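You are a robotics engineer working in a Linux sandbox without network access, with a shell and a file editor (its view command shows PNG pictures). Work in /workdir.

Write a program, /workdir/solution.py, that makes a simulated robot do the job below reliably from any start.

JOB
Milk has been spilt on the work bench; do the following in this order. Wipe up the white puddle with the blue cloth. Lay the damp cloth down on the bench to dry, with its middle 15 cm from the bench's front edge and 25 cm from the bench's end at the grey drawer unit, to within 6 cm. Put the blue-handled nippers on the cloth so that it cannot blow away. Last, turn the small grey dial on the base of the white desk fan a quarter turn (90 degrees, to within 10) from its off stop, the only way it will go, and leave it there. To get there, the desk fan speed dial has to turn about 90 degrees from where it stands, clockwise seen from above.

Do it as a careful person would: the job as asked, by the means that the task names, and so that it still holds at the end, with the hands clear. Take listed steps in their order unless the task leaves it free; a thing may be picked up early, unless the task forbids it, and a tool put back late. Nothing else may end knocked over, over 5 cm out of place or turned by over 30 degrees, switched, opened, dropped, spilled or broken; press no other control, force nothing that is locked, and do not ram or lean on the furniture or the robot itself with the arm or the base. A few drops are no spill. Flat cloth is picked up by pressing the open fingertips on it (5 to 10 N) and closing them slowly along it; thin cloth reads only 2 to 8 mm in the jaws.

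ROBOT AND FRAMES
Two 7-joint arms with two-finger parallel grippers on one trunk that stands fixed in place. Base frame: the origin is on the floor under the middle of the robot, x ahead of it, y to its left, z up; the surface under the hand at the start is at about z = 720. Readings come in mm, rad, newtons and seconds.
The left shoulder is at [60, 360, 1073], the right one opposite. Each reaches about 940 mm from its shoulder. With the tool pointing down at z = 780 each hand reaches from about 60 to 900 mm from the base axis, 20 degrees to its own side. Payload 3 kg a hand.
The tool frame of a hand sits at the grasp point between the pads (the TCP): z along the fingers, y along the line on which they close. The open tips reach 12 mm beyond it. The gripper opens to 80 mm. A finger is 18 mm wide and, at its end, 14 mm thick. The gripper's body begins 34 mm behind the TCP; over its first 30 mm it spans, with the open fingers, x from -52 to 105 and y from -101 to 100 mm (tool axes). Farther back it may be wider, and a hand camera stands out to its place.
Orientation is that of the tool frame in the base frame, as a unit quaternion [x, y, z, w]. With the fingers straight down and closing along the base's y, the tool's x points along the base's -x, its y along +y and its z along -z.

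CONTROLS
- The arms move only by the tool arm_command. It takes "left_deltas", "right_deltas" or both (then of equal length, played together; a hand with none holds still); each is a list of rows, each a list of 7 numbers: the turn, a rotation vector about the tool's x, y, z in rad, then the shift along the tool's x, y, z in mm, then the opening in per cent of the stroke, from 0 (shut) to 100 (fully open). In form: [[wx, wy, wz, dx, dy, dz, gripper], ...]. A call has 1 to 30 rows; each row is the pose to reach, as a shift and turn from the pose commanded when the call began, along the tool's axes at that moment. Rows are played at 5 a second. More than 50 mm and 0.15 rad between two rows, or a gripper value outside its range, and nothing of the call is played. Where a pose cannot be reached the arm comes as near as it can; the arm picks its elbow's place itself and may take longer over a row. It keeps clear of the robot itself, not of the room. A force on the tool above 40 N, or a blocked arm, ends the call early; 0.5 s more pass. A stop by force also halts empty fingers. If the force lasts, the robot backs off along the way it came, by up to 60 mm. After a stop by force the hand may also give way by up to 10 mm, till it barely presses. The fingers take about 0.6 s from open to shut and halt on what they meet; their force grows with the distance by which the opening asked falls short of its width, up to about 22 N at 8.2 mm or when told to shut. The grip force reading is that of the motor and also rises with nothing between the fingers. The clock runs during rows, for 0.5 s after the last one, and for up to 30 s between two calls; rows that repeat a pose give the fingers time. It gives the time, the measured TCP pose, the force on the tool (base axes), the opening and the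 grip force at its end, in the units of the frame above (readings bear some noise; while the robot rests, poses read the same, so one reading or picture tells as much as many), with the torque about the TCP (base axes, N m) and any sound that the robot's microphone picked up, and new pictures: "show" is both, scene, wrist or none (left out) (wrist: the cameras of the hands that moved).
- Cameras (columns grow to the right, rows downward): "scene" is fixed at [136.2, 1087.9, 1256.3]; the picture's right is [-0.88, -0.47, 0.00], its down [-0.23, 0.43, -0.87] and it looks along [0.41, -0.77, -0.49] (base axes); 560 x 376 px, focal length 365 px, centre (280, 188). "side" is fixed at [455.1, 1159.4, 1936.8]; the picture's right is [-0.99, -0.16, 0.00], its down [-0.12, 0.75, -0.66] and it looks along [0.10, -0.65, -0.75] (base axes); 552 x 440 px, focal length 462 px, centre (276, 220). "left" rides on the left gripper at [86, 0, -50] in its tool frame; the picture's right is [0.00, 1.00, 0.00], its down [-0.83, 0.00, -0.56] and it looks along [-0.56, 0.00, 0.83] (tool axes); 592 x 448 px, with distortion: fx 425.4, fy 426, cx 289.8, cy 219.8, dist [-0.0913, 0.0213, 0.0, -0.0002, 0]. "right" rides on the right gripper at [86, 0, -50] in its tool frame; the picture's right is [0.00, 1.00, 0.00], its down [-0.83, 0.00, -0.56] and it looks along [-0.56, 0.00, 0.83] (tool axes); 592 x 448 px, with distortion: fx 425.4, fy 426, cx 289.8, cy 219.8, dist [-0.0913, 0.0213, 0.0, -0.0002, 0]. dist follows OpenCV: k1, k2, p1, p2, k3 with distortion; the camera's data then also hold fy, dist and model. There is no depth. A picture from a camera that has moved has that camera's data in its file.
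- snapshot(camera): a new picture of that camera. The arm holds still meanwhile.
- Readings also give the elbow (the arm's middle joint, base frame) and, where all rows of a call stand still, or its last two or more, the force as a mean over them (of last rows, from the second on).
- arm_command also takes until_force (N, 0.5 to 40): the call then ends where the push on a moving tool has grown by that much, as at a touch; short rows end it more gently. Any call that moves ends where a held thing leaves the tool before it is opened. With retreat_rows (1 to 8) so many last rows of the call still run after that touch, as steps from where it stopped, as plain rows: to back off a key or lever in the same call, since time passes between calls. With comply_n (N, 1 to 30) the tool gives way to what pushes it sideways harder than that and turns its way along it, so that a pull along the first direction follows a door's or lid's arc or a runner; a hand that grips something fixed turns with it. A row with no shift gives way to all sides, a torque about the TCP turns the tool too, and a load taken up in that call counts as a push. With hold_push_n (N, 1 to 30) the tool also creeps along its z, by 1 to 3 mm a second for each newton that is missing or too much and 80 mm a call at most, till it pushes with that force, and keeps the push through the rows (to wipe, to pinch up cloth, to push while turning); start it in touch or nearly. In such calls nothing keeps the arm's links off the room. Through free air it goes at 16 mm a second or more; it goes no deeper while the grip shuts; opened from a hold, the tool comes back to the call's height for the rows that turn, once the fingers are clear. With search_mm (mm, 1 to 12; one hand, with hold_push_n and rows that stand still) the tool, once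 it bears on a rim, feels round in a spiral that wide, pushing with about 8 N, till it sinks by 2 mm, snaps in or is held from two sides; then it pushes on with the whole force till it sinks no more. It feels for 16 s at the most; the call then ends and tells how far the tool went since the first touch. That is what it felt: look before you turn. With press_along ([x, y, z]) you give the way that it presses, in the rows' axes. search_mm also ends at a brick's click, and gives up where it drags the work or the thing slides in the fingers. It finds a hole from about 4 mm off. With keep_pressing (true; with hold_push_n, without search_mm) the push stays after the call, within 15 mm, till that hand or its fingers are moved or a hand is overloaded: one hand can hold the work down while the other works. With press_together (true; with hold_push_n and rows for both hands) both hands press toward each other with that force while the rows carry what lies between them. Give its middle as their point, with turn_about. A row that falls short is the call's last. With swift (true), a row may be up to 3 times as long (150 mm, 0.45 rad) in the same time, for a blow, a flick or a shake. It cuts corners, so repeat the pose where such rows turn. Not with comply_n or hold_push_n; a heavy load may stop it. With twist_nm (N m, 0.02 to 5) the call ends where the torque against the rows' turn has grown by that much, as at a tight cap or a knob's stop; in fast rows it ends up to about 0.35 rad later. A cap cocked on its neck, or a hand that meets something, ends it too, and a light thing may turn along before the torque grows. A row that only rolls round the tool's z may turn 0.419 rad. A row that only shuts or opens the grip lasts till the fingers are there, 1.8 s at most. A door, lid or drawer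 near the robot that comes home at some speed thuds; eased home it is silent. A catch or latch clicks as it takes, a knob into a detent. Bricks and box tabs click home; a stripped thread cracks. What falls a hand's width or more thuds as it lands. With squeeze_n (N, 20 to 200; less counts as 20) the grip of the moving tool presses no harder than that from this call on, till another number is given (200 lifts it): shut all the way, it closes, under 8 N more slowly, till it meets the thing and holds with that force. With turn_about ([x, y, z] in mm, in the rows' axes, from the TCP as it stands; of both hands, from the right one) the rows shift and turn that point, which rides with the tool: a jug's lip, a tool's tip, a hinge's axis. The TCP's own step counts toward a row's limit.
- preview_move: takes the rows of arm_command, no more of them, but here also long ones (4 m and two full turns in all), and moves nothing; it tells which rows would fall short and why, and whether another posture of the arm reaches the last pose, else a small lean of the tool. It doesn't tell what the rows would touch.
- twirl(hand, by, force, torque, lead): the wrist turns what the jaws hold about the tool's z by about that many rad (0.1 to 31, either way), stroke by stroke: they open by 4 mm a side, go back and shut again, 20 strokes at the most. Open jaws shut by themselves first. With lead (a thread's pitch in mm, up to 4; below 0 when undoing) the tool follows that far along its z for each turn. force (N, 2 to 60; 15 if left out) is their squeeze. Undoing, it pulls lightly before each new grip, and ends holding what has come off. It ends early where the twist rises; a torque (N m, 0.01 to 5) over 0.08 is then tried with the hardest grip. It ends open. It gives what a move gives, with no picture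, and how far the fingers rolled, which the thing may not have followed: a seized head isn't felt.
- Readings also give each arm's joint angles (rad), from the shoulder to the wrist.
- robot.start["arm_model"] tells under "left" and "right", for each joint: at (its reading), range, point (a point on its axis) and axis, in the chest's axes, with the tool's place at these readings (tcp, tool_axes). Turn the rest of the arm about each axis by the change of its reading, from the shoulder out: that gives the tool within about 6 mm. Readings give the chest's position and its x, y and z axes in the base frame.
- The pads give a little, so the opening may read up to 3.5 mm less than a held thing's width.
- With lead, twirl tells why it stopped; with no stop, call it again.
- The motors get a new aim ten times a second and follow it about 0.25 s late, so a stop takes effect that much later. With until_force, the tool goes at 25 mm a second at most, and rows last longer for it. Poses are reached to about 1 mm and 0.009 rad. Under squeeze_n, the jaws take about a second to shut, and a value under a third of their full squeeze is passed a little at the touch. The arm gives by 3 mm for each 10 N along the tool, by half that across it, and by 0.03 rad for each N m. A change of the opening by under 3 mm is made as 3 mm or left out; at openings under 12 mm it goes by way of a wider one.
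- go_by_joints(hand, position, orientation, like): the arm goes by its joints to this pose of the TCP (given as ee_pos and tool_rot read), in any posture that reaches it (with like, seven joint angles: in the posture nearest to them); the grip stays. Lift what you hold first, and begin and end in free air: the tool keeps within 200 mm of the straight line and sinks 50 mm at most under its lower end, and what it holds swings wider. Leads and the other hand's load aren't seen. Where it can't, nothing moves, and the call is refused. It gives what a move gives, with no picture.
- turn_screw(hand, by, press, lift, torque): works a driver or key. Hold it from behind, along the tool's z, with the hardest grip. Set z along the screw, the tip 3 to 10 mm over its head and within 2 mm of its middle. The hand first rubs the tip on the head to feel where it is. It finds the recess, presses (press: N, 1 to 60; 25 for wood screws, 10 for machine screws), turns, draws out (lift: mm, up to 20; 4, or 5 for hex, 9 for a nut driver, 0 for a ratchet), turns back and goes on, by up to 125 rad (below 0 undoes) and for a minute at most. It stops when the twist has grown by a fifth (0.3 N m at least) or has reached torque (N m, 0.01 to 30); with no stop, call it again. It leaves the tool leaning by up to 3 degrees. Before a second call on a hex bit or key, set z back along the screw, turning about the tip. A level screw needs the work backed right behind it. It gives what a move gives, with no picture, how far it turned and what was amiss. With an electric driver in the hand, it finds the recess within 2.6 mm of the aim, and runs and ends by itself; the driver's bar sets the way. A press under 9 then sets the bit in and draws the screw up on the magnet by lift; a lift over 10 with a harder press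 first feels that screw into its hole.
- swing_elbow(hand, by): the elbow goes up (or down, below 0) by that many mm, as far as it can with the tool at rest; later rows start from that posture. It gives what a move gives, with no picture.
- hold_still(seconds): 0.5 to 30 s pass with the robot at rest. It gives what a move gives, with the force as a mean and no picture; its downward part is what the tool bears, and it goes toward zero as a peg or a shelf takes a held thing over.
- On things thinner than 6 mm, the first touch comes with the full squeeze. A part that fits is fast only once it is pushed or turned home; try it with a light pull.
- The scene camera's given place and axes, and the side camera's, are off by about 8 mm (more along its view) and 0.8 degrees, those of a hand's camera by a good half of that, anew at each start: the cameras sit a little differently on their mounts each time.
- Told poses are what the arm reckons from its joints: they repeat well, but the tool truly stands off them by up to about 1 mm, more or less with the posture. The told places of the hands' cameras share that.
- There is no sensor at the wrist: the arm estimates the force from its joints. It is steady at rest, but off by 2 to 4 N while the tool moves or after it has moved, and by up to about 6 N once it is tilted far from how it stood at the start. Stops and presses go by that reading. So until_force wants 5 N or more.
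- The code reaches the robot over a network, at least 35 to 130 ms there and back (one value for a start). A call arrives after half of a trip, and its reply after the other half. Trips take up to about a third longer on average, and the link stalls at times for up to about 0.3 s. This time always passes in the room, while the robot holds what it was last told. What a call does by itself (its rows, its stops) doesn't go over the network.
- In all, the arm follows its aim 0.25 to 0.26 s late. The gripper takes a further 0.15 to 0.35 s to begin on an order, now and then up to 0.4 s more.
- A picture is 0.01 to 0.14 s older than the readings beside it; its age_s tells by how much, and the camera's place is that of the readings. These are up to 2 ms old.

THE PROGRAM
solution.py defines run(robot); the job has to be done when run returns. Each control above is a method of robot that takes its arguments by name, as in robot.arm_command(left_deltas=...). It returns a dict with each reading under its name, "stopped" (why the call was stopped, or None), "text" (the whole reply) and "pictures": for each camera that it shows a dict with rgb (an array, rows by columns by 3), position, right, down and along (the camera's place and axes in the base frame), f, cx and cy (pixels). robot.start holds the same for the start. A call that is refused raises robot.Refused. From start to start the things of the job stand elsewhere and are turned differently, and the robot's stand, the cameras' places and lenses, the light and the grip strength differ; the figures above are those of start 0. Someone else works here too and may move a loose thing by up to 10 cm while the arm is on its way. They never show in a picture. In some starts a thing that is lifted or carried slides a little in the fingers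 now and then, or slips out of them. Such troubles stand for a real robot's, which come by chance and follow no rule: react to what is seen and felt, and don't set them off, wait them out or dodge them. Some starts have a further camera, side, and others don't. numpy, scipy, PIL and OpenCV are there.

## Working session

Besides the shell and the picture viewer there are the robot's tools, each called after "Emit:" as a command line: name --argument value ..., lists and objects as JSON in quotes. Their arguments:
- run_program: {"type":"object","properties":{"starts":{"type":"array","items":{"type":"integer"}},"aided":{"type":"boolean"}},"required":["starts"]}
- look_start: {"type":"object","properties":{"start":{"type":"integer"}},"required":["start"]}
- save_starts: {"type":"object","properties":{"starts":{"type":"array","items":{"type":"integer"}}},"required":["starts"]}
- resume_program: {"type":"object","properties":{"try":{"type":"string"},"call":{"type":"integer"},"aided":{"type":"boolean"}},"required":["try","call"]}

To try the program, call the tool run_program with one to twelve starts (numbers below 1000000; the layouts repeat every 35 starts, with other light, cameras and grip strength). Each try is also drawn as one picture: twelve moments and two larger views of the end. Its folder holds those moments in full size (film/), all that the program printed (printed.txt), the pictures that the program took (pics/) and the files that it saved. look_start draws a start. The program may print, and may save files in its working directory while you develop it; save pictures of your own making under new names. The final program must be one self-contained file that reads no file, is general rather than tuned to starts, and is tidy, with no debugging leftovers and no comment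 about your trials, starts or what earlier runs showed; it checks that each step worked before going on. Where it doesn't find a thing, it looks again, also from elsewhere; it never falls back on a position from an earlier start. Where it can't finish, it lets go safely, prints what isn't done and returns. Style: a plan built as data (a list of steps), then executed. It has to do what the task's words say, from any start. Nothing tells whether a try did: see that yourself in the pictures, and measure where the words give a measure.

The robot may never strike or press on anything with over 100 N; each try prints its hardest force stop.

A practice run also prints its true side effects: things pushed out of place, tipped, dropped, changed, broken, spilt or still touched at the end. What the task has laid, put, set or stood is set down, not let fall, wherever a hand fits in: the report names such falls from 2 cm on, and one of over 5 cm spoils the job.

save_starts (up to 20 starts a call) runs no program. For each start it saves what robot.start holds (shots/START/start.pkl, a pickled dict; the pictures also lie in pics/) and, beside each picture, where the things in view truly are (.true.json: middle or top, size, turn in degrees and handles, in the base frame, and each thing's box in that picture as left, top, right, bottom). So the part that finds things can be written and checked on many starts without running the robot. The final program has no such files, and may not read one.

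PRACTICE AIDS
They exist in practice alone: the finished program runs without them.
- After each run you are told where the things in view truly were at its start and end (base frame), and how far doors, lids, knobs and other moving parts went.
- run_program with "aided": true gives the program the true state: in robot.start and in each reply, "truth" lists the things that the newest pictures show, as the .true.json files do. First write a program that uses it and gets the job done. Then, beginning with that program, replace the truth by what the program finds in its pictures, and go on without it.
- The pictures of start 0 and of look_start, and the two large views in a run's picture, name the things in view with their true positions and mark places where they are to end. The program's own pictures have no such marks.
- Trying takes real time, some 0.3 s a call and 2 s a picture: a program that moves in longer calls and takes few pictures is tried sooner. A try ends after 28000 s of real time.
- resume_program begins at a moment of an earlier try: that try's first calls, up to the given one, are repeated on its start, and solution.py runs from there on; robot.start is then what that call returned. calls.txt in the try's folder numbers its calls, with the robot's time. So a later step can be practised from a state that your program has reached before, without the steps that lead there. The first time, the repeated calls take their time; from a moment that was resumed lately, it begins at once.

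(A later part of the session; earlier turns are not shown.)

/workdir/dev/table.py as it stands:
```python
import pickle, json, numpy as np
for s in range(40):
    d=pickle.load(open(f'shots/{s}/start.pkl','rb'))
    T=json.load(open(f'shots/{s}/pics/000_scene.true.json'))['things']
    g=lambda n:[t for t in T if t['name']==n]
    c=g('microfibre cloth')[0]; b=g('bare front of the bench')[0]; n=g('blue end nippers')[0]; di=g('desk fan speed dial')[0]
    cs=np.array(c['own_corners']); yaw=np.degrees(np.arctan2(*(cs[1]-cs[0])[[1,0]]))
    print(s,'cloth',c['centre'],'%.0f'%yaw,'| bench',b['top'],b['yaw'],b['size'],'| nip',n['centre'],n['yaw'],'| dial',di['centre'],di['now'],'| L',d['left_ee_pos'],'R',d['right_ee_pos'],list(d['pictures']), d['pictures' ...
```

View /workdir/view/a.png

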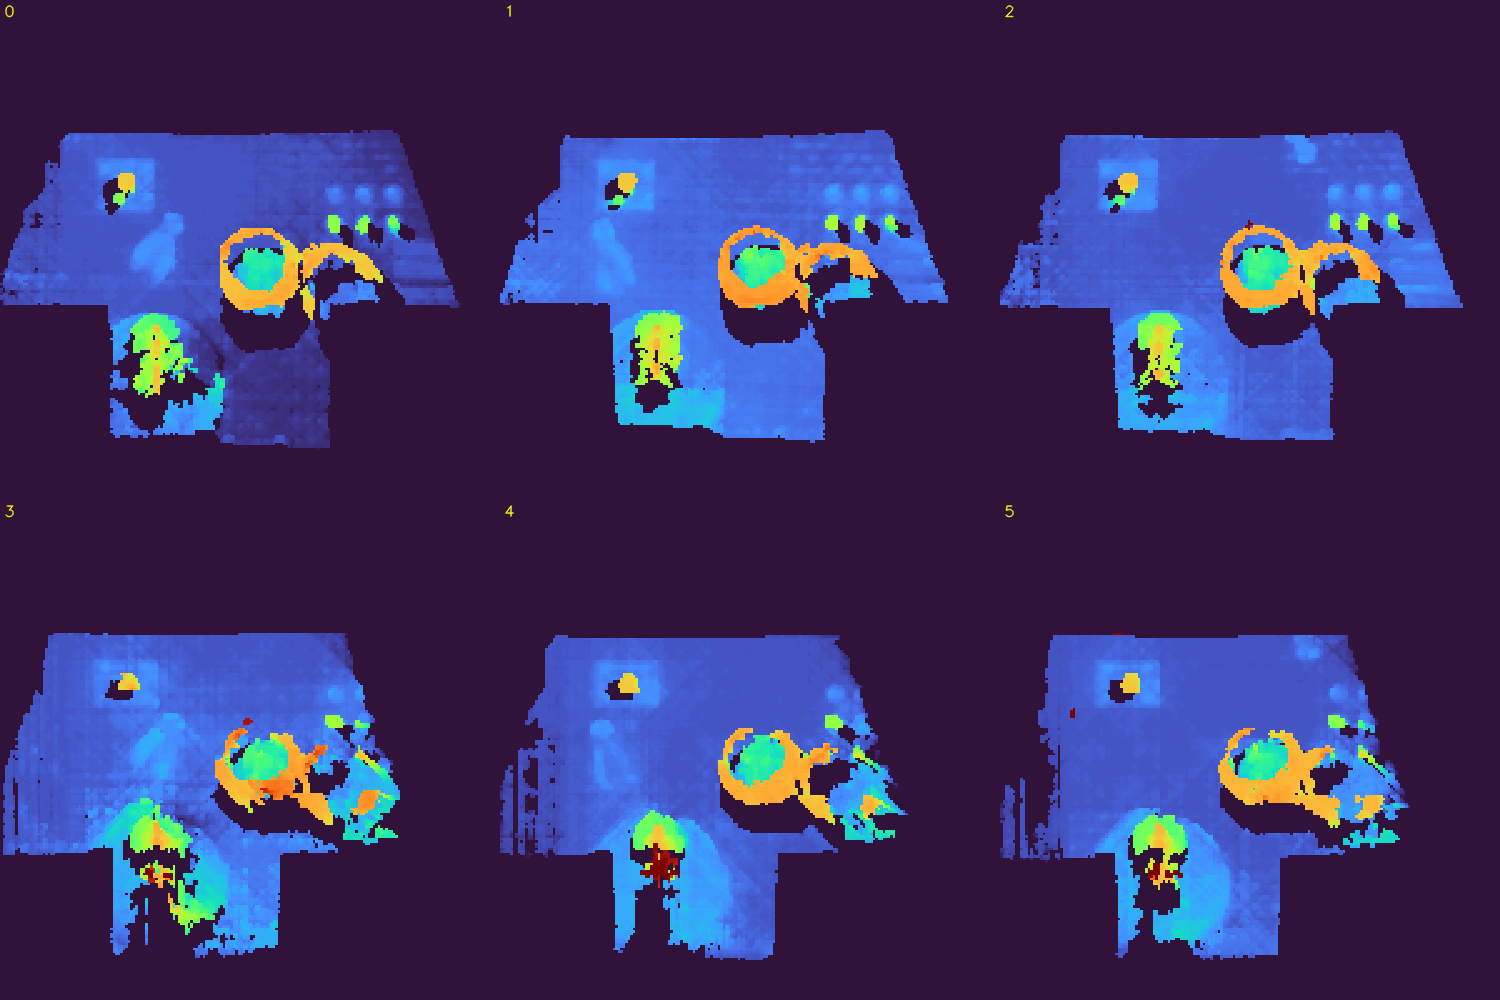

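```bash
cd /workdir && cat dev/lib0.py dev/e5.py dev/e7.py dev/clear.py; python3 dev/table.py | head -40; ls runs
```

```text
import numpy as np, cv2, pickle, os, time
from scipy.spatial.transform import Rotation as Rot

DOWN = np.diag([-1.0, 1.0, -1.0])
def tool(yaw=0.0, lean=0.0, roll=0.0):
    """lean>0: fingers point forward (away from camera side)."""
    return Rot.from_euler('z', yaw, degrees=True).as_matrix() @ Rot.from_euler('y', -lean, degrees=True).as_matrix() @ DOWN @ Rot.from_euler('z', roll, degrees=True).as_matrix()
CAM = np.array([86.0, 0, -50])

class Bot:
    def __init__(s, robot):
        s.r = robot; s.last = robot.start; s.grip = {'left': 100.0, 'right': 100.0}; s.n = 0
        s.state = dict(robot.start)
    def upd(s, rep, verbose=True):
        s.last = rep; s.state.update(rep)
        return rep
    def pos(s, h): return np.array(s.state[h + '_ee_pos'], float)
    def rot(s, h): return Rot.from_quat(s.state[h + '_tool_rot']).as_matrix()
    def rows(s, h, way, grip=None, step=40.0, turn=0.12):
        p0, R0 = s.pos(h), s.rot(h); p, R = p0, R0; out = []
        g = s.grip[h] if grip is None else grip
        for q, Q in way:
            q = p if q is None else np.array(q, float); Q = R if Q is None else Q
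            rv = Rot.from_matrix(R.T @ Q).as_rotvec()
            n = max(1, int(np.ceil(max(np.linalg.norm(q - p) / step, np.linalg.norm(rv) / turn))))
            for k in range(1, n + 1):
                Rk = R @ Rot.from_rotvec(rv * k / n).as_matrix(); pk = p + (q - p) * k / n
                out.append([*Rot.from_matrix(R0.T @ Rk).as_rotvec(), *(R0.T @ (pk - p0)), g])
            p, R = q, Q
        return [[float(v) for v in r] for r in out]
    def move(s, h, q=None, Q=None, grip=None, step=40.0, turn=0.12, **kw):
        if grip is not None: s.grip[h] = grip
        q = s.pos(h) if q is None else np.array(q, float); Q = s.rot(h) if Q is None else Q
        for _ in range(10):
            rows = s.rows(h, [(q, Q)], None, step, turn)
            rep = s.upd(s.r.arm_command(**{h + '_deltas': rows[:30]}, **kw))
            if len(rows) <= 30 or rep['stopped']: break
        s.say(h, rep, q)
        return rep
    def cmd(s, h, rows, **kw):
        s.grip[h] = rows[-1][6]
        rep = s.upd(s.r.arm_command(**{h + '_deltas': [[float(v) for v in r] for r in rows]}, **kw)); s.say(h, rep); return rep
    def say(s, h, rep, q=None):
        print('t=%.1f' % rep['time'], h, 'aim', None if q is None else np.round(q, 1), 'at', rep[h + '_ee_pos'], 'F', rep[h + '_force'], 'T', rep[h + '_torque'], 'gap', rep[h + '_finger_gap'], 'gf', rep[h + '_grasp_force'], 'stop', rep['stopped'])
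        for l in rep['text'].split('\n'):
            if not l.startswith(('time:', 'left_', 'right_', 'chest', 'left joints allow', 'right joints allow')): print('    >>', l)
    def snap(s, cam, name=None):
        rep = s.r.snapshot(camera=cam); p = rep['pictures'][cam]; s.n += 1
        p = dict(p); p['truth'] = rep.get('truth')
        p['state'] = {k: v for k, v in s.state.items() if k not in ('pictures', 'truth', 'text', 'arm_model')}
        pickle.dump(p, open('%s.pkl' % (name or '%02d_%s' % (s.n, cam)), 'wb'))
        return p
    def view(s, h, cam_pos, yaw=0.0, pitch=0.0, name=None):
        """pitch: how far forward of straight down the camera looks."""
        R = tool(yaw, pitch - 34.0)
        s.move(h, np.array(cam_pos, float) - R @ CAM, R)
        return s.snap(h, name)
def truth(rep, name):
    return [t for t in rep['truth'] if t['name'] == name][0]
def cloth(b, tag, cam='scene'):
    p = b.snap(cam, tag)
    c = [t for t in p['truth'] if t['name'] == 'microfibre cloth']
    if c: print(tag, {k: c[0][k] for k in ('centre', 'own_corners', 'top_z', 'lies_open')})
def slide(b, h, pts, step=8, push=6):
    """pts: xy offsets from now"""
    R = b.rot(h); p = np.zeros(2); out = []
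    for q in pts:
        q = np.array(q, float); n = max(1, int(np.ceil(np.linalg.norm(q - p) / step)))
        out += [p + (q - p) * k / n for k in range(1, n + 1)]; p = q
    base = np.zeros(2)
    for i in range(0, len(out), 30):
        ch = out[i:i + 30]
        b.cmd(h, [[0, 0, 0, *(R.T @ [*(c - base), 0]), b.grip[h]] for c in ch], hold_push_n=push, press_along=[float(v) for v in R.T @ [0, 0, -1]])
        base = ch[-1]
    print('   joints', b.state[h + '_joint angles'])
def nip(b, tag, cam='right'):
    p = b.snap(cam, tag)
    T = {t['name']: t for t in p['truth']}
    n = T['blue end nippers']; h = T.get('handle of the blue end nippers')
    print(tag, n['centre'], n['yaw'], n['tilt'], n['foot_top_z'], h and (h['pivot'], h['now']))
    return n, h
def dial(b, tag):
    p = b.snap('right', tag)
    print(tag, [(t['name'], t['centre'], t.get('now')) for t in p['truth'] if 'fan' in t['name']])
def run(robot):
    b = Bot(robot)
    b.view('right', [520, -230, 1000])
    for k, s in enumerate((45, 25, -5)):
        n, h = nip(b, 'N%d0' % k)
        a = np.radians(n['yaw'] - 7.5); d = np.array([np.cos(a), np.sin(a), 0])
        piv = np.array(n['centre']) - 33 * np.array([np.cos(np.radians(n['yaw'])), np.sin(np.radians(n['yaw'])), 0])
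        g = piv + s * d
        R = tool(np.degrees(a), 0)
        b.move('right', [g[0], g[1], 780], R, grip=85)
        b.move('right', [g[0], g[1], 742], R)
        b.move('right', [g[0], g[1], 724], R, step=3, until_force=6)
        z = b.pos('right')[2]
        b.move('right', [g[0], g[1], z + 2], R)
        b.cmd('right', [[0,0,0,0,0,0,v] for v in (70, 55, 40, 25, 0, 0, 0, 0, 0)])
        nip(b, 'N%d1' % k)
        b.move('right', [g[0], g[1], z + 35], R, step=10)
        b.move('right', [g[0]-80, g[1], z + 35], R, step=20)
        b.move('right', [g[0]-20, g[1], z + 35], R, step=20)
        nip(b, 'N%d2' % k)
        b.move('right', [g[0]-20, g[1], z - 5], R, step=4, until_force=6)
        b.cmd('right', [[0,0,0,0,0,0,v] for v in (85, 85, 85)])
        b.move('right', [g[0]-20, g[1], 820], R)
    nip(b, 'N9')
    D = np.array([835, -300, 773.])
    def at(yaw, back=4, up=0):
        return D - back * np.array([np.cos(np.radians(yaw)), np.sin(np.radians(yaw)), 0]) + [0, 0, up], tool(yaw, 48)
    b.move('right', [600, -300, 900], tool(0, 20))
    b.move('right', *at(22.5, 90, 70), grip=70)
    b.move('right', *at(22.5, 60, 15))
    dial(b, 'K0')
    b.move('right', *at(22.5, 4, 4), step=10)
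    b.move('right', *at(22.5, 4, -8), step=2, until_force=5)
    for k in range(2):
        b.move('right', *at(22.5))
        dial(b, 'K%d' % (1 + 2 * k))
        b.cmd('right', [[0,0,0,0,0,0,v] for v in (55, 45, 35, 25, 25, 25, 25)])
        b.cmd('right', b.rows('right', [at(y) for y in np.linspace(22.5, -22.5, 16)[1:]]))
        dial(b, 'K%d' % (2 + 2 * k))
        b.cmd('right', [[0,0,0,0,0,0,v] for v in (70, 70, 70)])
        b.cmd('right', b.rows('right', [at(y) for y in np.linspace(-22.5, 22.5 if k == 0 else 0, 10)[1:]]))
    b.move('right', *at(0, 60, 15), step=20)
    dial(b, 'K5')
    b.move('right', *at(0, 120, 90))
    dial(b, 'K6')
def squeeze(b, h, gs, push=7):
    R = b.rot(h)
    b.cmd(h, [[0,0,0,0,0,0,g] for g in gs], hold_push_n=push, press_along=[float(v) for v in R.T @ [0, 0, -1]])
def look(b, tag, y):
    b.view('left', [400, y, 1080], yaw=-90, pitch=15)
    p = b.snap('left', tag)
    c = [t for t in p['truth'] if t['name'] == 'microfibre cloth'][0]
    print(tag, {k: c[k] for k in ('centre', 'own_corners', 'top_z', 'lies_open')}, b.state['left_joint angles'])
    return np.array(c['centre'])
def run(robot):
    b = Bot(robot)
    pinch = truth(robot.start, 'blue end nippers')['centre'][0] < 710
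    b.move('right', [400, -480, 1000], tool(0,0))
    for q, Q in (([300, 300, 740], tool(-90, 0)), ([900, -300, 740], tool(0, 0))):
        rv = Rot.from_matrix(b.rot('left').T @ Q).as_rotvec(); d = b.rot('left').T @ (np.array(q) - b.pos('left'))
        rep = robot.preview_move(left_deltas=[[*map(float, rv), *map(float, d), 100]])
        print('PREVIEW', {k: v for k, v in rep.items() if k not in ('truth', 'pictures')})
    R = tool(0, -15)
    b.move('left', [500, 248, 755], R)
    b.move('left', [500, 248, 725], R, step=5, until_force=6)
    slide(b, 'left', [[-155, 0]], step=12)
    b.move('left', b.pos('left') + [0,0,25], R)
    b.move('left', [450, 150, 950], R)
    R = tool(-90, -12)
    b.move('left', [450, 150, 950], R)
    b.move('left', [395, 168, 755], R, grip=40 if pinch else 100)
    b.move('left', [395, 168, 725], R, step=5, until_force=6)
    if pinch:
        squeeze(b, 'left', [40, 35, 30, 25, 20, 15, 10, 5, 0, 0, 0])
        b.move('left', b.pos('left') + [0,-30,20], R, step=8)
        b.move('left', b.pos('left') + [0,-90,0], R, step=10)
        b.snap('left', 'C1')
        b.move('left', b.pos('left') + [0,-170,0], R, step=6)
        b.move('left', b.pos('left') + [0,-15,-12], R, step=6)
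        b.move('left', b.pos('left') + [0,0,-20], R, step=4, until_force=6)
        squeeze(b, 'left', [5, 10, 15, 20, 25, 30, 35, 40, 40, 40])
    else:
        slide(b, 'left', [[0, -110]], step=10)
        b.snap('left', 'C1')
        slide(b, 'left', [[0, -180]], step=6)
    b.move('left', b.pos('left') + [0,0,40], R, grip=None)
    c = look(b, 'B1', 50)
    R = tool(-90, 0)
    b.move('left', [c[0], c[1] + 78, 755], R, grip=100)
    b.move('left', [c[0], c[1] + 78, 725], R, step=5, until_force=6)
    slide(b, 'left', [[0, 130]], step=10)
    b.move('left', b.pos('left') + [0,0,40], R)
    c = look(b, 'B2', 80)
    b.move('left', [c[0], c[1] - 82, 755], R)
    b.move('left', [c[0], c[1] - 82, 725], R, step=5, until_force=6)
    slide(b, 'left', [[405 - c[0], -200 - c[1]]], step=10)
    b.move('left', b.pos('left') + [0,0,40], R)
    c = look(b, 'B3', -50)
    rep = b.upd(robot.go_by_joints(hand='left', position=[500, 250, 1050], orientation=[0, 1, 0, 0], like=[0.3, 0, 0, 2.2, 0, 0.9, 0.3])); b.say('left', rep); print(rep['left_joint angles'])
import numpy as np, sys
sys.path.insert(0,'/workdir/dev')
from lib0 import tool
from scipy.spatial import cKDTree
def box(x,y,z,s=4):
    g=[np.linspace(a,b,max(2,int((b-a)/s)+1)) for a,b in (x,y,z)]
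    return np.stack(np.meshgrid(*g,indexing='ij'),-1).reshape(-1,3)
def cyl(r,z,s=4):
    a=np.linspace(0,2*np.pi,int(2*np.pi*r/s)); zz=np.arange(z[0],z[1]+1,s)
    A,Z=np.meshgrid(a,zz); return np.stack([r*np.cos(A),r*np.sin(A),Z],-1).reshape(-1,3)
PARTS=dict(body=box((-22,22),(-101,101),(-113,-34)),bx=box((-54,-30),(-18,18),(-84,-46)),
 cam=np.array([92,0,-66])+box((-13,13),(-14,14),(-13,13))@tool(0,34).T,l7=cyl(45,(-270,-110)),prot=box((-24,24),(-92,-40),(-150,-115)))
def fan():
    x=np.linspace(-50,50,80); r=134*(1-np.abs(x/50)**3)**(1/3); a=np.linspace(0,2*np.pi,240)
    P=[np.stack([870+xx+0*a,-300+rr*np.cos(a),985+rr*np.sin(a)],-1) for xx,rr in zip(x,r)]
    return np.concatenate(P)
ENV=dict(cage=fan(),stem=cyl(19,(750,920),2)+[902,-300,0],tub=cyl(58,(720,785),2)+[720,-140,0],post=cyl(14,(720,780),2)+[590,-350,0],
   base=np.concatenate([cyl(r,(z,z),2) for r,z in zip(np.linspace(95,20,38),np.linspace(732,758,38))])+[890,-300,0], hous=cyl(34,(740,756),2)+[835,-300,0])
T={k:cKDTree(v) for k,v in ENV.items()}
def clear(p,R):
    best=[]
    for n,P in PARTS.items():
        W=p+P@R.T
        best.append((W[:,2].min()-720,n,'bench'))
        for k,t in T.items(): best.append((t.query(W,distance_upper_bound=60)[0].min(),n,k))
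    return min(best)
if __name__=='__main__':
  for lean in (38,42,46,50):
    print(lean,' | '.join('%d: %.0f %s-%s'%(yaw,*clear(np.array([833,-300,775.]),tool(yaw,lean))) for yaw in (-45,-35,-25,-10,0,10,25,35,45,60)))
0 cloth [553.0, 248.0, 723.0] -91 | bench [375.0, 130.0, 720.0] -90.0 [1100.0, 240.0] | nip [492.0, -310.0, 725.0] 165.0 | dial [835.0, -300.0, 767.0] 0.0 | L [630.5, 145.6, 1094.2] R [529.4, -306.5, 1018.7] ['scene', 'right', 'left', 'side'] [ 136.2 1087.9 1256.3] [0.0, 0.0, 1073.0]
1 cloth [553.0, 248.0, 723.0] -91 | bench [375.0, 130.0, 720.0] -90.0 [1100.0, 240.0] | nip [565.0, -101.0, 725.0] 91.0 | dial [835.0, -300.0, 767.0] 0.0 | L [563.1, 217.0, 1085.4] R [509.3, -223.6, 1036.4] ['scene', 'right', 'left', 'side'] [ 807.4 -841.  1342.5] [-0.0, 0.0, 1072.9]
2 cloth [503.0, 198.0, 723.0] -91 | bench [325.0, 80.0, 720.0] -90.0 [1100.0, 240.0] | nip [480.0, -263.0, 725.0] -86.0 | dial [785.0, -350.0, 767.0] 0.0 | L [555.3, 97.6, 1016.3] R [539.2, -386.8, 1032.4] ['scene', 'right', 'left', 'side'] [ 238.8 -971.8 1089.4] [0.0, -0.1, 1072.9]
3 cloth [552.0, 248.0, 723.0] -91 | bench [375.0, 130.0, 720.0] -90.0 [1100.0, 240.0] | nip [413.0, -256.0, 725.0] -165.0 | dial [835.0, -300.0, 767.0] 0.0 | L [599.7, 144.4, 1088.4] R [543.2, -359.2, 1099.8] ['scene', 'right', 'left', 'side'] [ 148.5 1070.1 1326. ] [0.1, -0.1, 1073.2]
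4 cloth [552.0, 298.0, 723.0] -91 | bench [375.0, 180.0, 720.0] -90.0 [1100.0, 240.0] | nip [556.0, -74.0, 725.0] 17.0 | dial [835.0, -250.0, 767.0] 0.0 | L [581.3, 207.2, 1078.3] R [484.3, -273.1, 1101.7] ['scene', 'right', 'left', 'side'] [   5.6 1113.6 1122.3] [0.1, -0.0, 1073.1]
5 cloth [552.0, 248.0, 723.0] -91 | bench [375.0, 130.0, 720.0] -90.0 [1100.0, 240.0] | nip [490.0, -274.0, 725.0] -130.0 | dial [835.0, -300.0, 767.0] 0.0 | L [536.3, 190.3, 1057.4] R [498.3, -363.3, 1091.3] ['scene', 'right', 'left', 'side'] [  71.9 1022.9 1350.8] [-0.1, -0.0, 1073.0]
6 cloth [503.0, 248.0, 723.0] -91 | bench [325.0, 130.0, 720.0] -90.0 [1100.0, 240.0] | nip [356.0, -253.0, 725.0] 135.0 | dial [785.0, -300.0, 767.0] 0.0 | L [597.5, 172.7, 1041.7] R [581.9, -307.5, 1035.2] ['scene', 'right', 'left', 'side'] [ 844.  1065.6 1371.9] [0.0, -0.1, 1073.1]
7 cloth [553.0, 298.0, 723.0] -91 | bench [375.0, 180.0, 720.0] -90.0 [1100.0, 240.0] | nip [538.0, -4.0, 726.0] -99.0 | dial [835.0, -250.0, 767.0] 0.0 | L [609.2, 233.7, 1095.3] R [505.3, -208.3, 1109.7] ['scene', 'right', 'left', 'side'] [ 189.1 -815.5 1213.3] [-0.2, 0.0, 1072.6]
8 cloth [502.0, 198.0, 723.0] -91 | bench [325.0, 80.0, 720.0] -90.0 [1100.0, 240.0] | nip [346.0, -178.0, 725.0] 15.0 | dial [785.0, -350.0, 767.0] 0.0 | L [332.4, 49.2, 1124.5] R [451.0, -331.5, 1039.4] ['scene', 'right', 'left', 'side'] [ 730.2 1379.2 1512.4] [0.1, 0.1, 1073.2]
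9 cloth [503.0, 298.0, 723.0] -91 | bench [325.0, 180.0, 720.0] -90.0 [1100.0, 240.0] | nip [627.0, -274.0, 725.0] -86.0 | dial [785.0, -250.0, 767.0] 0.0 | L [564.7, 135.4, 1035.1] R [641.7, -271.0, 1083.8] ['scene', 'right', 'left', 'side'] [ 113.  1164.6 1217.7] [-0.2, 0.0, 1073.0]
10 cloth [503.0, 398.0, 723.0] -91 | bench [325.0, 280.0, 720.0] -90.0 [1100.0, 240.0] | nip [638.0, -149.0, 725.0] 93.0 | dial [785.0, -150.0, 767.0] 0.0 | L [477.9, 223.1, 1110.4] R [546.0, -195.1, 1061.7] ['scene', 'right', 'left', 'side'] [ 399.6 -774.8 1203.1] [-0.1, 0.1, 1073.1]
11 cloth [552.0, 198.0, 723.0] -91 | bench [375.0, 80.0, 720.0] -90.0 [1100.0, 240.0] | nip [435.0, -195.0, 725.0] -177.0 | dial [835.0, -350.0, 767.0] 0.0 | L [519.7, 155.9, 1055.6] R [433.3, -346.0, 1099.0] ['scene', 'right', 'left', 'side'] [ 286.9 -949.6 1196.2] [-0.0, -0.2, 1072.9]
12 cloth [503.0, 248.0, 723.0] -91 | bench [325.0, 130.0, 720.0] -90.0 [1100.0, 240.0] | nip [639.0, -288.0, 725.0] -22.0 | dial [785.0, -300.0, 767.0] 0.0 | L [519.8, 172.9, 1084.3] R [450.7, -307.9, 1122.0] ['scene', 'right', 'left', 'side'] [ 404.8 -935.1 1162.2] [0.2, -0.1, 1073.1]
13 cloth [552.0, 198.0, 723.0] -91 | bench [375.0, 80.0, 720.0] -90.0 [1100.0, 240.0] | nip [480.0, -400.0, 725.0] 87.0 | dial [835.0, -350.0, 767.0] 0.0 | L [334.6, 30.4, 1114.0] R [516.6, -440.8, 1099.4] ['scene', 'right', 'left', 'side'] [ 866.7 1444.5 1249.3] [-0.1, 0.1, 1072.8]
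14 cloth [502.0, 198.0, 723.0] -91 | bench [325.0, 80.0, 720.0] -90.0 [1100.0, 240.0] | nip [669.0, -345.0, 725.0] 147.0 | dial [785.0, -350.0, 767.0] 0.0 | L [408.3, 42.4, 1056.1] R [423.2, -365.5, 1115.1] ['scene', 'right', 'left', 'side'] [ 248.5 -915.7 1307.5] [-0.1, 0.0, 1073.2]
15 cloth [503.0, 248.0, 723.0] -91 | bench [325.0, 130.0, 720.0] -90.0 [1100.0, 240.0] | nip [667.0, -306.0, 725.0] 69.0 | dial [785.0, -300.0, 767.0] 0.0 | L [501.1, 141.4, 1078.9] R [507.6, -273.6, 1086.5] ['scene', 'right', 'left', 'side'] [ 121.6 -878.5 1134.5] [0.1, -0.0, 1073.1]
16 cloth [503.0, 198.0, 723.0] -91 | bench [325.0, 80.0, 720.0] -90.0 [1100.0, 240.0] | nip [444.0, -462.0, 725.0] -87.0 | dial [785.0, -350.0, 767.0] 0.0 | L [627.5, 106.0, 1040.4] R [438.6, -324.4, 1099.6] ['scene', 'right', 'left', 'side'] [ 678.5 1835.3 1422.2] [0.1, 0.1, 1072.9]
17 cloth [503.0, 198.0, 723.0] -91 | bench [325.0, 80.0, 720.0] -90.0 [1100.0, 240.0] | nip [453.0, -395.0, 725.0] 139.0 | dial [785.0, -350.0, 767.0] 0.0 | L [405.2, 64.2, 1075.2] R [531.7, -428.9, 1094.5] ['scene', 'right', 'left', 'side'] [ 802.  1373.4 1471. ] [-0.1, 0.2, 1073.2]
18 cloth [553.0, 248.0, 723.0] -91 | bench [375.0, 130.0, 720.0] -90.0 [1100.0, 240.0] | nip [340.0, -184.0, 725.0] -119.0 | dial [835.0, -300.0, 767.0] 0.0 | L [593.7, 127.5, 1056.5] R [492.2, -314.5, 1089.5] ['scene', 'right', 'left', 'side'] [ 296.8 -892.9 1205.9] [0.1, 0.1, 1072.9]
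19 cloth [503.0, 248.0, 723.0] -91 | bench [325.0, 130.0, 720.0] -90.0 [1100.0, 240.0] | nip [486.0, -263.0, 725.0] -96.0 | dial [785.0, -300.0, 767.0] 0.0 | L [562.4, 177.9, 1044.5] R [451.9, -248.7, 1049.1] ['scene', 'right', 'left', 'side'] [ 377.7 -936.  1145.8] [-0.1, 0.1, 1073.0]
20 cloth [553.0, 298.0, 723.0] -91 | bench [375.0, 180.0, 720.0] -90.0 [1100.0, 240.0] | nip [631.0, -200.0, 725.0] 168.0 | dial [835.0, -250.0, 767.0] 0.0 | L [557.9, 139.9, 1078.4] R [480.2, -271.5, 1054.9] ['scene', 'right', 'left', 'side'] [ 360.  -884.8 1099.7] [0.2, 0.2, 1073.0]
21 cloth [503.0, 248.0, 723.0] -91 | bench [325.0, 130.0, 720.0] -90.0 [1100.0, 240.0] | nip [387.0, -119.0, 725.0] -5.0 | dial [785.0, -300.0, 767.0] 0.0 | L [606.0, 146.4, 1048.1] R [506.4, -271.2, 1108.4] ['scene', 'right', 'left', 'side'] [ 797.9 1133.5 1236.5] [-0.1, -0.1, 1073.0]
22 cloth [553.0, 298.0, 723.0] -91 | bench [375.0, 180.0, 720.0] -90.0 [1100.0, 240.0] | nip [529.0, -18.0, 726.0] -99.0 | dial [835.0, -250.0, 767.0] 0.0 | L [533.3, 173.9, 1024.4] R [478.4, -239.3, 1021.5] ['scene', 'right', 'left', 'side'] [ -70.2 1068.4 1109.8] [-0.0, 0.1, 1073.1]
23 cloth [552.0, 198.0, 723.0] -91 | bench [375.0, 80.0, 720.0] -90.0 [1100.0, 240.0] | nip [537.0, -237.0, 725.0] -36.0 | dial [835.0, -350.0, 767.0] 0.0 | L [514.8, 159.6, 1066.1] R [511.9, -334.6, 1086.7] ['scene', 'right', 'left', 'side'] [  86.6 -852.2 1275. ] [0.1, 0.0, 1073.1]
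24 cloth [553.0, 248.0, 723.0] -91 | bench [375.0, 130.0, 720.0] -90.0 [1100.0, 240.0] | nip [504.0, -102.0, 725.0] -76.0 | dial [835.0, -300.0, 767.0] 0.0 | L [655.1, 202.6, 1033.9] R [593.4, -361.2, 1031.3] ['scene', 'right', 'left', 'side'] [ -32.8  951.5 1365.8] [0.0, 0.1, 1072.8]
25 cloth [502.0, 98.0, 723.0] -91 | bench [325.0, -20.0, 720.0] -90.0 [1100.0, 240.0] | nip [355.0, -392.0, 725.0] -106.0 | dial [785.0, -450.0, 767.0] 0.0 | L [556.4, 22.5, 1073.3] R [402.0, -397.8, 1092.2] ['scene', 'right', 'left', 'side'] [  32.3 -964.1 1234.2] [-0.0, 0.1, 1072.9]
26 cloth [553.0, 248.0, 723.0] -91 | bench [375.0, 130.0, 720.0] -90.0 [1100.0, 240.0] | nip [551.0, -231.0, 725.0] 21.0 | dial [835.0, -300.0, 767.0] 0.0 | L [601.5, 233.8, 1094.2] R [501.6, -298.7, 1055.3] ['scene', 'right', 'left', 'side'] [  28.2 1068.  1158.3] [0.1, -0.0, 1072.9]
27 cloth [503.0, 248.0, 723.0] -91 | bench [325.0, 130.0, 720.0] -90.0 [1100.0, 240.0] | nip [380.0, -149.0, 725.0] 48.0 | dial [785.0, -300.0, 767.0] 0.0 | L [569.8, 158.1, 1125.4] R [593.9, -282.9, 1015.9] ['scene', 'right', 'left', 'side'] [ 386.  -947.5 1084. ] [0.0, -0.1, 1073.0]
28 cloth [552.0, 148.0, 723.0] -91 | bench [375.0, 30.0, 720.0] -90.0 [1100.0, 240.0] | nip [388.0, -375.0, 725.0] 68.0 | dial [835.0, -400.0, 767.0] 0.0 | L [483.5, 40.4, 1026.1] R [399.4, -372.4, 1016.7] ['scene', 'right', 'left', 'side'] [  26.6  979.  1108.5] [-0.1, -0.1, 1073.0]
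29 cloth [503.0, 298.0, 723.0] -91 | bench [325.0, 180.0, 720.0] -90.0 [1100.0, 240.0] | nip [455.0, -37.0, 725.0] -152.0 | dial [785.0, -250.0, 767.0] 0.0 | L [594.3, 221.9, 1111.7] R [641.8, -225.3, 1106.6] ['scene', 'right', 'left', 'side'] [ 417.3 -863.6 1246.7] [0.1, 0.2, 1073.0]
30 cloth [553.0, 198.0, 723.0] -91 | bench [375.0, 80.0, 720.0] -90.0 [1100.0, 240.0] | nip [518.0, -127.0, 726.0] -175.0 | dial [835.0, -350.0, 767.0] 0.0 | L [541.7, 158.7, 1071.6] R [467.1, -310.7, 1041.2] ['scene', 'right', 'left', 'side'] [ 747.  1131.9 1148. ] [-0.1, 0.1, 1072.8]
31 cloth [553.0, 248.0, 723.0] -91 | bench [375.0, 130.0, 720.0] -90.0 [1100.0, 240.0] | nip [698.0, -369.0, 725.0] 25.0 | dial [835.0, -300.0, 767.0] 0.0 | L [517.4, 93.6, 1108.1] R [565.2, -391.4, 1044.9] ['scene', 'right', 'left', 'side'] [  91.1 -805.2 1273.1] [0.1, 0.1, 1073.2]
32 cloth [553.0, 248.0, 723.0] -91 | bench [375.0, 130.0, 720.0] -90.0 [1100.0, 240.0] | nip [720.0, -356.0, 725.0] -60.0 | dial [835.0, -300.0, 767.0] 0.0 | L [537.0, 171.1, 1123.6] R [583.3, -357.2, 1030.8] ['scene', 'right', 'left', 'side'] [  23.2 -819.8 1088.4] [-0.1, 0.0, 1073.1]
33 cloth [553.0, 148.0, 723.0] -91 | bench [375.0, 30.0, 720.0] -90.0 [1100.0, 240.0] | nip [728.0, -381.0, 725.0] -72.0 | dial [835.0, -400.0, 767.0] 0.0 | L [408.6, 44.1, 1102.8] R [409.7, -316.5, 1065.1] ['scene', 'right', 'left', 'side'] [ 101.4 1008.2 1140.1] [-0.2, -0.0, 1073.0]
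34 cloth [553.0, 248.0, 723.0] -91 | bench [375.0, 130.0, 720.0] -90.0 [1100.0, 240.0] | nip [474.0, -328.0, 725.0] 79.0 | dial [835.0, -300.0, 767.0] 0.0 | L [509.4, 139.1, 1092.3] R [533.7, -273.6, 1098.0] ['scene', 'right', 'left', 'side'] [  99.8 1097.3 1183.5] [0.2, 0.2, 1073.0]
35 cloth [553.0, 248.0, 723.0] -91 | bench [375.0, 130.0, 720.0] -90.0 [1100.0, 240.0] | nip [492.0, -310.0, 725.0] 165.0 | dial [835.0, -300.0, 767.0] 0.0 | L [557.9, 183.0, 1080.5] R [472.8, -318.1, 1076.9] ['scene', 'right', 'left', 'side'] [ 158.3 1069.5 1336.5] [0.1, 0.2, 1073.1]
36 cloth [552.0, 248.0, 723.0] -91 | bench [375.0, 130.0, 720.0] -90.0 [1100.0, 240.0] | nip [565.0, -101.0, 725.0] 91.0 | dial [835.0, -300.0, 767.0] 0.0 | L [550.6, 227.0, 1111.4] R [602.5, -288.9, 1015.3] ['scene', 'right', 'left', 'side'] [  39.2 -754.6 1330.2] [-0.1, -0.0, 1073.1]
37 cloth [503.0, 198.0, 723.0] -91 | bench [325.0, 80.0, 720.0] -90.0 [1100.0, 240.0] | nip [480.0, -263.0, 725.0] -86.0 | dial [785.0, -350.0, 767.0] 0.0 | L [510.6, 124.7, 1036.0] R [534.4, -436.6, 1033.6] ['scene', 'right', 'left', 'side'] [ 769.  1117.9 1131.4] [-0.1, 0.2, 1072.9]
38 cloth [553.0, 248.0, 723.0] -91 | bench [375.0, 130.0, 720.0] -90.0 [1100.0, 240.0] | nip [413.0, -256.0, 725.0] -165.0 | dial [835.0, -300.0, 767.0] 0.0 | L [493.1, 167.1, 1109.8] R [543.0, -336.9, 1023.2] ['scene', 'right', 'left', 'side'] [ 791.5 1168.3 1165.5] [-0.1, 0.0, 1073.1]
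39 cloth [553.0, 298.0, 723.0] -91 | bench [375.0, 180.0, 720.0] -90.0 [1100.0, 240.0] | nip [556.0, -75.0, 725.0] 17.0 | dial [835.0, -250.0, 767.0] 0.0 | L [532.7, 260.1, 1024.5] R [525.1, -197.2, 1110.3] ['scene', 'right', 'left', 'side'] [ 278.2 -846.7 1197.8] [-0.1, 0.0, 1073.1]
003_start1
004_start1
005_start1
006_start31
007_start26
008_start31
009_start31
009_start32
010_start42
010_start45
010_start48
010_start49
010_start51
010_start53
010_start57
010_start60
010_start63
010_start65
010_start68
010_start79
011_start47
011_start64
011_start66
```

```bash
cd /workdir && for d in runs/009* ; do echo $d; cut -c1-220 $d/printed.txt | head -60; done; grep -h -i "row" runs/00[5-9]*/printed.txt | cut -c1-300 | sort | uniq | head -12
```

```text
runs/009_start31
t=1.6 right aim [ 400. -480. 1000.] at [399.6, -479.3, 999.7] F [1.8, 0.7, -0.9] T [-0.05, 0.4, -0.05] gap 79.9 gf 0.0 stop None
PREVIEW {'stopped': None, 'text': 'every row is in reach', 'every row is in reach': ''}
PREVIEW {'stopped': None, 'text': 'left hand would fall short: row 1 (row 1: the arm is stretched; short by 320.0 mm and 0.0 rad; no clear posture reaches the last pose from here)', 'left hand would fall short': 'row 1 (
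t=4.3 left aim [500. 248. 755.] at [500.8, 247.4, 755.6] F [1.5, 0.9, 3.5] T [-0.21, 0.08, 0.07] gap 79.9 gf 0.1 stop None
t=6.2 left aim [500. 248. 725.] at [500.4, 248.2, 737.3] F [0.6, 0.2, 4.6] T [0.11, 0.09, 0.05] gap 79.9 gf 0.1 stop stopped in row 6 (left hand): the force on the tool changed by as much as was asked; the commanded pose
    >> stopped in row 6 (left hand): the force on the tool changed by as much as was asked; the commanded pose now lies on the row's line, as far along as the tool got
t=9.4 left aim None at [346.3, 248.4, 737.1] F [3.1, -2.3, 5.2] T [0.33, 0.08, 0.12] gap 79.9 gf 0.1 stop None
   joints [0.251, 0.349, 0.106, 2.779, 0.199, 0.265, 0.157]
t=10.2 left aim [346.3 248.4 762.1] at [344.9, 248.4, 760.8] F [0.5, -0.8, 1.1] T [-0.02, 0.08, -0.01] gap 79.9 gf 0.1 stop None
t=11.9 left aim [450. 150. 950.] at [449.7, 151.2, 951.2] F [-1.0, -1.1, 1.9] T [0.07, -0.19, -0.05] gap 79.9 gf 0.1 stop None
t=15.3 left aim [450. 150. 950.] at [450.5, 150.0, 949.5] F [0.0, 1.1, 1.8] T [-0.12, 0.08, 0.13] gap 79.9 gf 0.1 stop None
t=17.1 left aim [395. 168. 755.] at [394.5, 167.4, 754.7] F [-0.8, 0.6, 3.5] T [-0.12, -0.07, 0.12] gap 31.6 gf 0.0 stop None
t=18.8 left aim [395. 168. 725.] at [395.6, 167.5, 737.1] F [0.4, 2.8, 5.3] T [-0.46, 0.15, 0.04] gap 31.6 gf 0.0 stop stopped in row 6 (left hand): the force on the tool changed by as much as was asked; the commanded po
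    >> stopped in row 6 (left hand): the force on the tool changed by as much as was asked; the commanded pose now lies on the row's line, as far along as the tool got
t=23.0 left aim None at [395.6, 168.0, 737.0] F [0.4, 2.1, 7.4] T [-0.23, 0.17, 0.04] gap 4.3 gf 16.3 stop None
t=24.6 left aim [395.6 138.  757. ] at [395.1, 138.5, 755.7] F [-0.7, 2.1, 0.3] T [-0.24, -0.03, 0.01] gap 4.1 gf 16.2 stop None
t=27.0 left aim [395.1  48.5 755.7] at [395.2, 47.9, 755.8] F [-0.2, 0.3, 3.5] T [-0.19, 0.04, -0.03] gap 4.1 gf 16.0 stop None
t=33.5 left aim [ 395.2 -122.1  755.8] at [394.8, -121.5, 754.3] F [0.7, 1.0, 1.0] T [-0.11, 0.16, 0.03] gap 4.1 gf 16.2 stop None
t=34.9 left aim [ 394.8 -136.5  742.3] at [395.0, -136.0, 742.2] F [-1.1, 1.3, 3.3] T [-0.14, 0.02, 0.07] gap 4.1 gf 15.8 stop None
t=36.2 left aim [ 395.  -136.   722.2] at [395.3, -137.8, 737.5] F [0.4, 2.1, 4.8] T [-0.23, 0.13, -0.05] gap 4.1 gf 16.0 stop stopped in row 4 (left hand): the force on the tool changed by as much as was asked; the comm
    >> stopped in row 4 (left hand): the force on the tool changed by as much as was asked; the commanded pose now lies on the row's line, as far along as the tool got
t=38.8 left aim None at [395.5, -137.6, 736.7] F [-0.9, 2.7, 8.0] T [-0.25, -0.01, 0.15] gap 31.9 gf 0.1 stop None
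t=39.7 left aim [ 395.5 -137.6  776.7] at [395.2, -136.8, 774.4] F [-0.6, 1.0, 1.8] T [0.02, -0.03, 0.03] gap 32.4 gf 0.1 stop None
t=41.7 left aim [ 400.   -15.  1004.7] at [400.8, -15.3, 1005.5] F [-0.5, 1.1, 1.1] T [-0.01, -0.1, -0.09] gap 32.4 gf 0.0 stop None
B1 {'centre': [396.0, -48.0, 727.0], 'own_corners': [[348.0, 62.0, 725.0], [302.0, -127.0, 723.0], [478.0, -123.0, 723.0], [423.0, 60.0, 724.0]], 'top_z': 743.0, 'lies_open': 0.7} [0.555, 0.105, 0.356, 2.086, -0.248, 1.2
t=43.9 left aim [396.  30. 755.] at [395.5, 30.4, 754.8] F [-0.1, 0.9, 2.1] T [0.06, 0.06, 0.12] gap 79.7 gf 0.0 stop None
t=45.7 left aim [396.  30. 725.] at [395.8, 30.2, 737.2] F [0.2, 0.9, 2.6] T [-0.04, -0.07, 0.11] gap 79.7 gf 0.0 stop stopped in row 6 (left hand): the force on the tool changed by as much as was asked; the commanded po
    >> stopped in row 6 (left hand): the force on the tool changed by as much as was asked; the commanded pose now lies on the row's line, as far along as the tool got
t=48.8 left aim None at [396.2, 159.8, 735.7] F [0.4, -1.9, 5.6] T [0.08, 0.0, 0.02] gap 79.4 gf 0.0 stop None
   joints [0.326, 0.45, 0.089, 2.642, -0.534, 0.063, -0.628]
t=49.6 left aim [396.2 159.8 775.7] at [395.5, 160.8, 773.3] F [-1.4, 1.1, 0.3] T [-0.07, 0.01, -0.01] gap 79.7 gf 0.0 stop None
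t=51.6 left aim [ 400.    15.  1004.7] at [400.8, 13.3, 1005.6] F [1.0, 3.2, 0.2] T [-0.29, 0.15, 0.0] gap 79.7 gf 0.0 stop None
B2 {'centre': [391.0, 51.0, 726.0], 'own_corners': [[362.0, 187.0, 725.0], [278.0, 13.0, 723.0], [451.0, -73.0, 723.0], [442.0, 122.0, 724.0]], 'top_z': 744.0, 'lies_open': 0.79} [0.356, 0.04, 0.518, 2.168, -0.25, 1.211,
t=53.8 left aim [391. -31. 755.] at [390.3, -31.4, 755.3] F [0.6, -1.4, 3.5] T [0.12, 0.19, -0.12] gap 79.7 gf 0.0 stop None
t=55.6 left aim [391. -31. 725.] at [391.1, -31.5, 736.3] F [0.3, -0.5, 5.2] T [0.02, 0.08, -0.03] gap 79.7 gf 0.1 stop stopped in row 6 (left hand): the force on the tool changed by as much as was asked; the commanded p
    >> stopped in row 6 (left hand): the force on the tool changed by as much as was asked; the commanded pose now lies on the row's line, as far along as the tool got
t=61.4 left aim None at [404.5, -282.3, 736.1] F [-0.4, 3.8, 5.9] T [-0.38, 0.03, 0.12] gap 79.7 gf 0.0 stop None
   joints [0.806, 1.087, 0.363, 1.318, -0.44, 0.813, -0.274]
t=62.4 left aim [ 404.5 -282.3  776.1] at [403.9, -282.8, 774.4] F [0.1, -0.9, 1.6] T [0.04, 0.01, -0.02] gap 79.7 gf 0.0 stop None
t=64.5 left aim [ 400.  -115.  1004.7] at [399.7, -114.0, 1004.3] F [-0.3, 0.1, 3.4] T [-0.18, -0.05, 0.12] gap 79.7 gf 0.0 stop None
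B3 {'centre': [406.0, -197.0, 725.0], 'own_corners': [[378.0, -62.0, 725.0], [290.0, -237.0, 723.0], [462.0, -323.0, 723.0], [466.0, -127.0, 724.0]], 'top_z': 740.0, 'lies_open': 0.81} [0.616, 0.354, 0.438, 1.766, -0.312
t=66.7 left aim None at [499.9, 250.4, 1049.7] F [0.3, -0.9, 1.7] T [0.15, -0.01, -0.03] gap 79.7 gf 0.1 stop None
[0.25, -0.257, -0.005, 2.41, -0.002, 0.988, 0.246]
runs/009_start32
t=1.8 right aim [ 400. -480. 1000.] at [400.0, -479.9, 999.3] F [-0.2, 1.3, 0.1] T [-0.28, 0.11, 0.04] gap 80.1 gf 0.1 stop None
PREVIEW {'stopped': None, 'text': 'every row is in reach', 'every row is in reach': ''}
PREVIEW {'stopped': None, 'text': 'left hand would fall short: row 1 (row 1: the arm is stretched; short by 326.0 mm and 0.0 rad; no clear posture reaches the last pose from here)', 'left hand would fall short': 'row 1 (
t=4.7 left aim [500. 248. 755.] at [500.1, 248.1, 755.0] F [1.8, 0.4, -0.2] T [-0.33, 0.09, -0.05] gap 80.1 gf 0.0 stop None
t=6.6 left aim [500. 248. 725.] at [500.6, 247.8, 737.3] F [0.0, 0.4, 3.6] T [-0.09, 0.0, -0.13] gap 80.1 gf 0.0 stop stopped in row 6 (left hand): the force on the tool changed by as much as was asked; the commanded pos
    >> stopped in row 6 (left hand): the force on the tool changed by as much as was asked; the commanded pose now lies on the row's line, as far along as the tool got
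t=9.8 left aim None at [346.8, 247.6, 736.9] F [2.3, -0.4, 5.1] T [-0.08, -0.06, -0.11] gap 80.1 gf 0.1 stop None
   joints [0.218, 0.351, 0.131, 2.78, 0.159, 0.258, 0.187]
t=10.6 left aim [346.8 247.6 761.9] at [345.0, 247.8, 760.4] F [1.9, -1.5, -1.2] T [0.13, 0.25, -0.3] gap 80.1 gf 0.0 stop None
t=12.4 left aim [450. 150. 950.] at [452.0, 150.2, 950.1] F [2.7, 0.1, -1.7] T [0.1, 0.32, 0.07] gap 80.1 gf 0.1 stop None
t=15.9 left aim [450. 150. 950.] at [450.0, 149.8, 949.7] F [2.2, -2.1, -1.2] T [0.18, 0.16, 0.01] gap 80.1 gf 0.1 stop None
t=17.7 left aim [395. 168. 755.] at [395.4, 168.5, 754.7] F [-0.4, -1.9, -0.2] T [0.06, -0.03, -0.03] gap 80.1 gf 0.1 stop None
t=19.4 left aim [395. 168. 725.] at [395.7, 167.3, 737.2] F [0.4, -2.3, 0.5] T [0.22, 0.13, -0.03] gap 80.1 gf 0.1 stop stopped in row 6 (left hand): the force on the tool changed by as much as was asked; the commanded p
    >> stopped in row 6 (left hand): the force on the tool changed by as much as was asked; the commanded pose now lies on the row's line, as far along as the tool got
t=22.2 left aim None at [395.1, 58.2, 736.8] F [1.8, 1.4, 6.6] T [-0.01, 0.05, -0.02] gap 80.1 gf 0.0 stop None
   joints [0.522, 0.525, 0.183, 2.368, -0.597, 0.464, -0.319]
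t=28.9 left aim None at [395.1, -121.9, 736.6] F [-0.8, 1.9, 4.3] T [0.1, -0.07, -0.06] gap 79.9 gf 0.1 stop None
   joints [0.709, 0.78, 0.283, 1.857, -0.478, 0.761, -0.255]
t=29.7 left aim [ 395.1 -121.9  776.6] at [394.0, -122.2, 773.7] F [0.8, 0.6, -0.2] T [-0.1, -0.01, 0.0] gap 80.1 gf 0.1 stop None
t=31.7 left aim [ 400.   -15.  1004.7] at [400.3, -14.4, 1004.7] F [1.9, -0.9, -2.0] T [0.16, 0.05, 0.11] gap 80.1 gf 0.0 stop None
B1 {'centre': [398.0, -41.0, 723.0], 'own_corners': [[299.0, 63.0, 725.0], [293.0, -134.0, 723.0], [490.0, -142.0, 723.0], [497.0, 55.0, 724.0]], 'top_z': 727.0, 'lies_open': 1.0} [0.524, 0.096, 0.386, 2.1, -0.248, 1.22,
t=34.1 left aim [398.  37. 755.] at [397.4, 39.3, 756.0] F [1.2, 0.0, -1.6] T [-0.01, 0.08, -0.03] gap 80.1 gf 0.1 stop None
t=36.0 left aim [398.  37. 725.] at [397.6, 36.8, 736.1] F [0.9, -1.2, 2.8] T [-0.09, 0.05, -0.03] gap 80.1 gf 0.1 stop stopped in row 7 (left hand): the force on the tool changed by as much as was asked; the commanded p
    >> stopped in row 7 (left hand): the force on the tool changed by as much as was asked; the commanded pose now lies on the row's line, as far along as the tool got
t=39.2 left aim None at [398.3, 165.7, 735.6] F [0.1, -2.9, 7.2] T [-0.07, -0.17, -0.04] gap 80.1 gf 0.1 stop None
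   joints [0.325, 0.45, 0.068, 2.646, -0.579, 0.047, -0.607]
t=40.0 left aim [398.3 165.7 775.6] at [398.3, 167.7, 772.8] F [2.6, -1.1, -0.7] T [-0.01, 0.16, -0.05] gap 80.1 gf 0.1 stop None
t=42.0 left aim [ 400.    15.  1004.7] at [399.6, 14.3, 1005.8] F [0.9, -2.2, -0.9] T [0.25, -0.09, 0.13] gap 80.1 gf 0.1 stop None
B2 {'centre': [398.0, 86.0, 723.0], 'own_corners': [[300.0, 191.0, 725.0], [293.0, -6.0, 723.0], [490.0, -14.0, 723.0], [498.0, 183.0, 724.0]], 'top_z': 727.0, 'lies_open': 1.0} [0.304, 0.033, 0.569, 2.176, -0.243, 1.204
t=44.2 left aim [398.   4. 755.] at [397.4, 4.6, 754.8] F [1.6, -0.7, -0.9] T [0.11, 0.2, 0.02] gap 80.1 gf 0.1 stop None
t=46.0 left aim [398.   4. 725.] at [398.5, 4.8, 736.1] F [2.2, 0.5, 2.0] T [-0.04, 0.13, 0.0] gap 80.1 gf 0.0 stop stopped in row 6 (left hand): the force on the tool changed by as much as was asked; the commanded pose 
    >> stopped in row 6 (left hand): the force on the tool changed by as much as was asked; the commanded pose now lies on the row's line, as far along as the tool got
t=52.4 left aim None at [406.0, -281.1, 735.6] F [1.8, 0.8, 6.5] T [0.1, 0.05, 0.02] gap 79.9 gf 0.1 stop None
   joints [0.796, 1.093, 0.375, 1.312, -0.466, 0.824, -0.264]
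t=53.3 left aim [ 406.  -281.1  775.6] at [406.0, -280.6, 773.5] F [2.5, -1.4, 1.0] T [0.2, 0.26, -0.08] gap 80.1 gf 0.1 stop None
t=55.6 left aim [ 400.  -115.  1004.7] at [400.2, -114.3, 1004.8] F [0.6, -1.9, 0.8] T [0.15, -0.1, 0.17] gap 80.1 gf 0.0 stop None
B3 {'centre': [406.0, -198.0, 723.0], 'own_corners': [[308.0, -94.0, 725.0], [301.0, -291.0, 723.0], [497.0, -300.0, 723.0], [506.0, -103.0, 724.0]], 'top_z': 727.0, 'lies_open': 1.0} [0.595, 0.365, 0.464, 1.754, -0.323,
t=57.8 left aim None at [499.7, 250.5, 1049.8] F [-0.7, -0.1, 0.0] T [0.01, -0.23, 0.0] gap 80.1 gf 0.0 stop None
[0.258, -0.257, -0.014, 2.41, 0.0, 0.99, 0.246]
    >> left hand out of reach, approached as far as the arm can: row 1 (row 1: joint 5, 6 at its end (1 is at the shoulder); short by 13.0 mm and 0.052 rad)
    >> left hand out of reach, approached as far as the arm can: row 1 (row 1: joint 5, 6 at its end (1 is at the shoulder); short by 34.0 mm and 0.017 rad)
    >> left hand out of reach, approached as far as the arm can: row 1 (row 1: joint 5, 6 at its end (1 is at the shoulder); short by 6.0 mm and 0.0 rad)
    >> left hand out of reach, approached as far as the arm can: row 22 (row 22: joint 5, 6 at its end (1 is at the shoulder); short by 4.0 mm and 0.0 rad)
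    >> stopped in row 10 (right hand): the force on the tool changed by as much as was asked; the commanded pose now lies on the row's line, as far along as the tool got
    >> stopped in row 11 (right hand): the force on the tool changed by as much as was asked; the commanded pose now lies on the row's line, as far along as the tool got
    >> stopped in row 3 (left hand): the force on the tool changed by as much as was asked; the commanded pose now lies on the row's line, as far along as the tool got
    >> stopped in row 4 (left hand): the force on the tool changed by as much as was asked; the commanded pose now lies on the row's line, as far along as the tool got
    >> stopped in row 5 (left hand): the force on the tool changed by as much as was asked; the commanded pose now lies on the row's line, as far along as the tool got
    >> stopped in row 6 (left hand): the force on the tool changed by as much as was asked; the commanded pose now lies on the row's line, as far along as the tool got
    >> stopped in row 6 (right hand): the force on the tool changed by as much as was asked; the commanded pose now lies on the row's line, as far along as the tool got
    >> stopped in row 7 (left hand): the force on the tool changed by as much as was asked; the commanded pose now lies on the row's line, as far along as the tool got
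```

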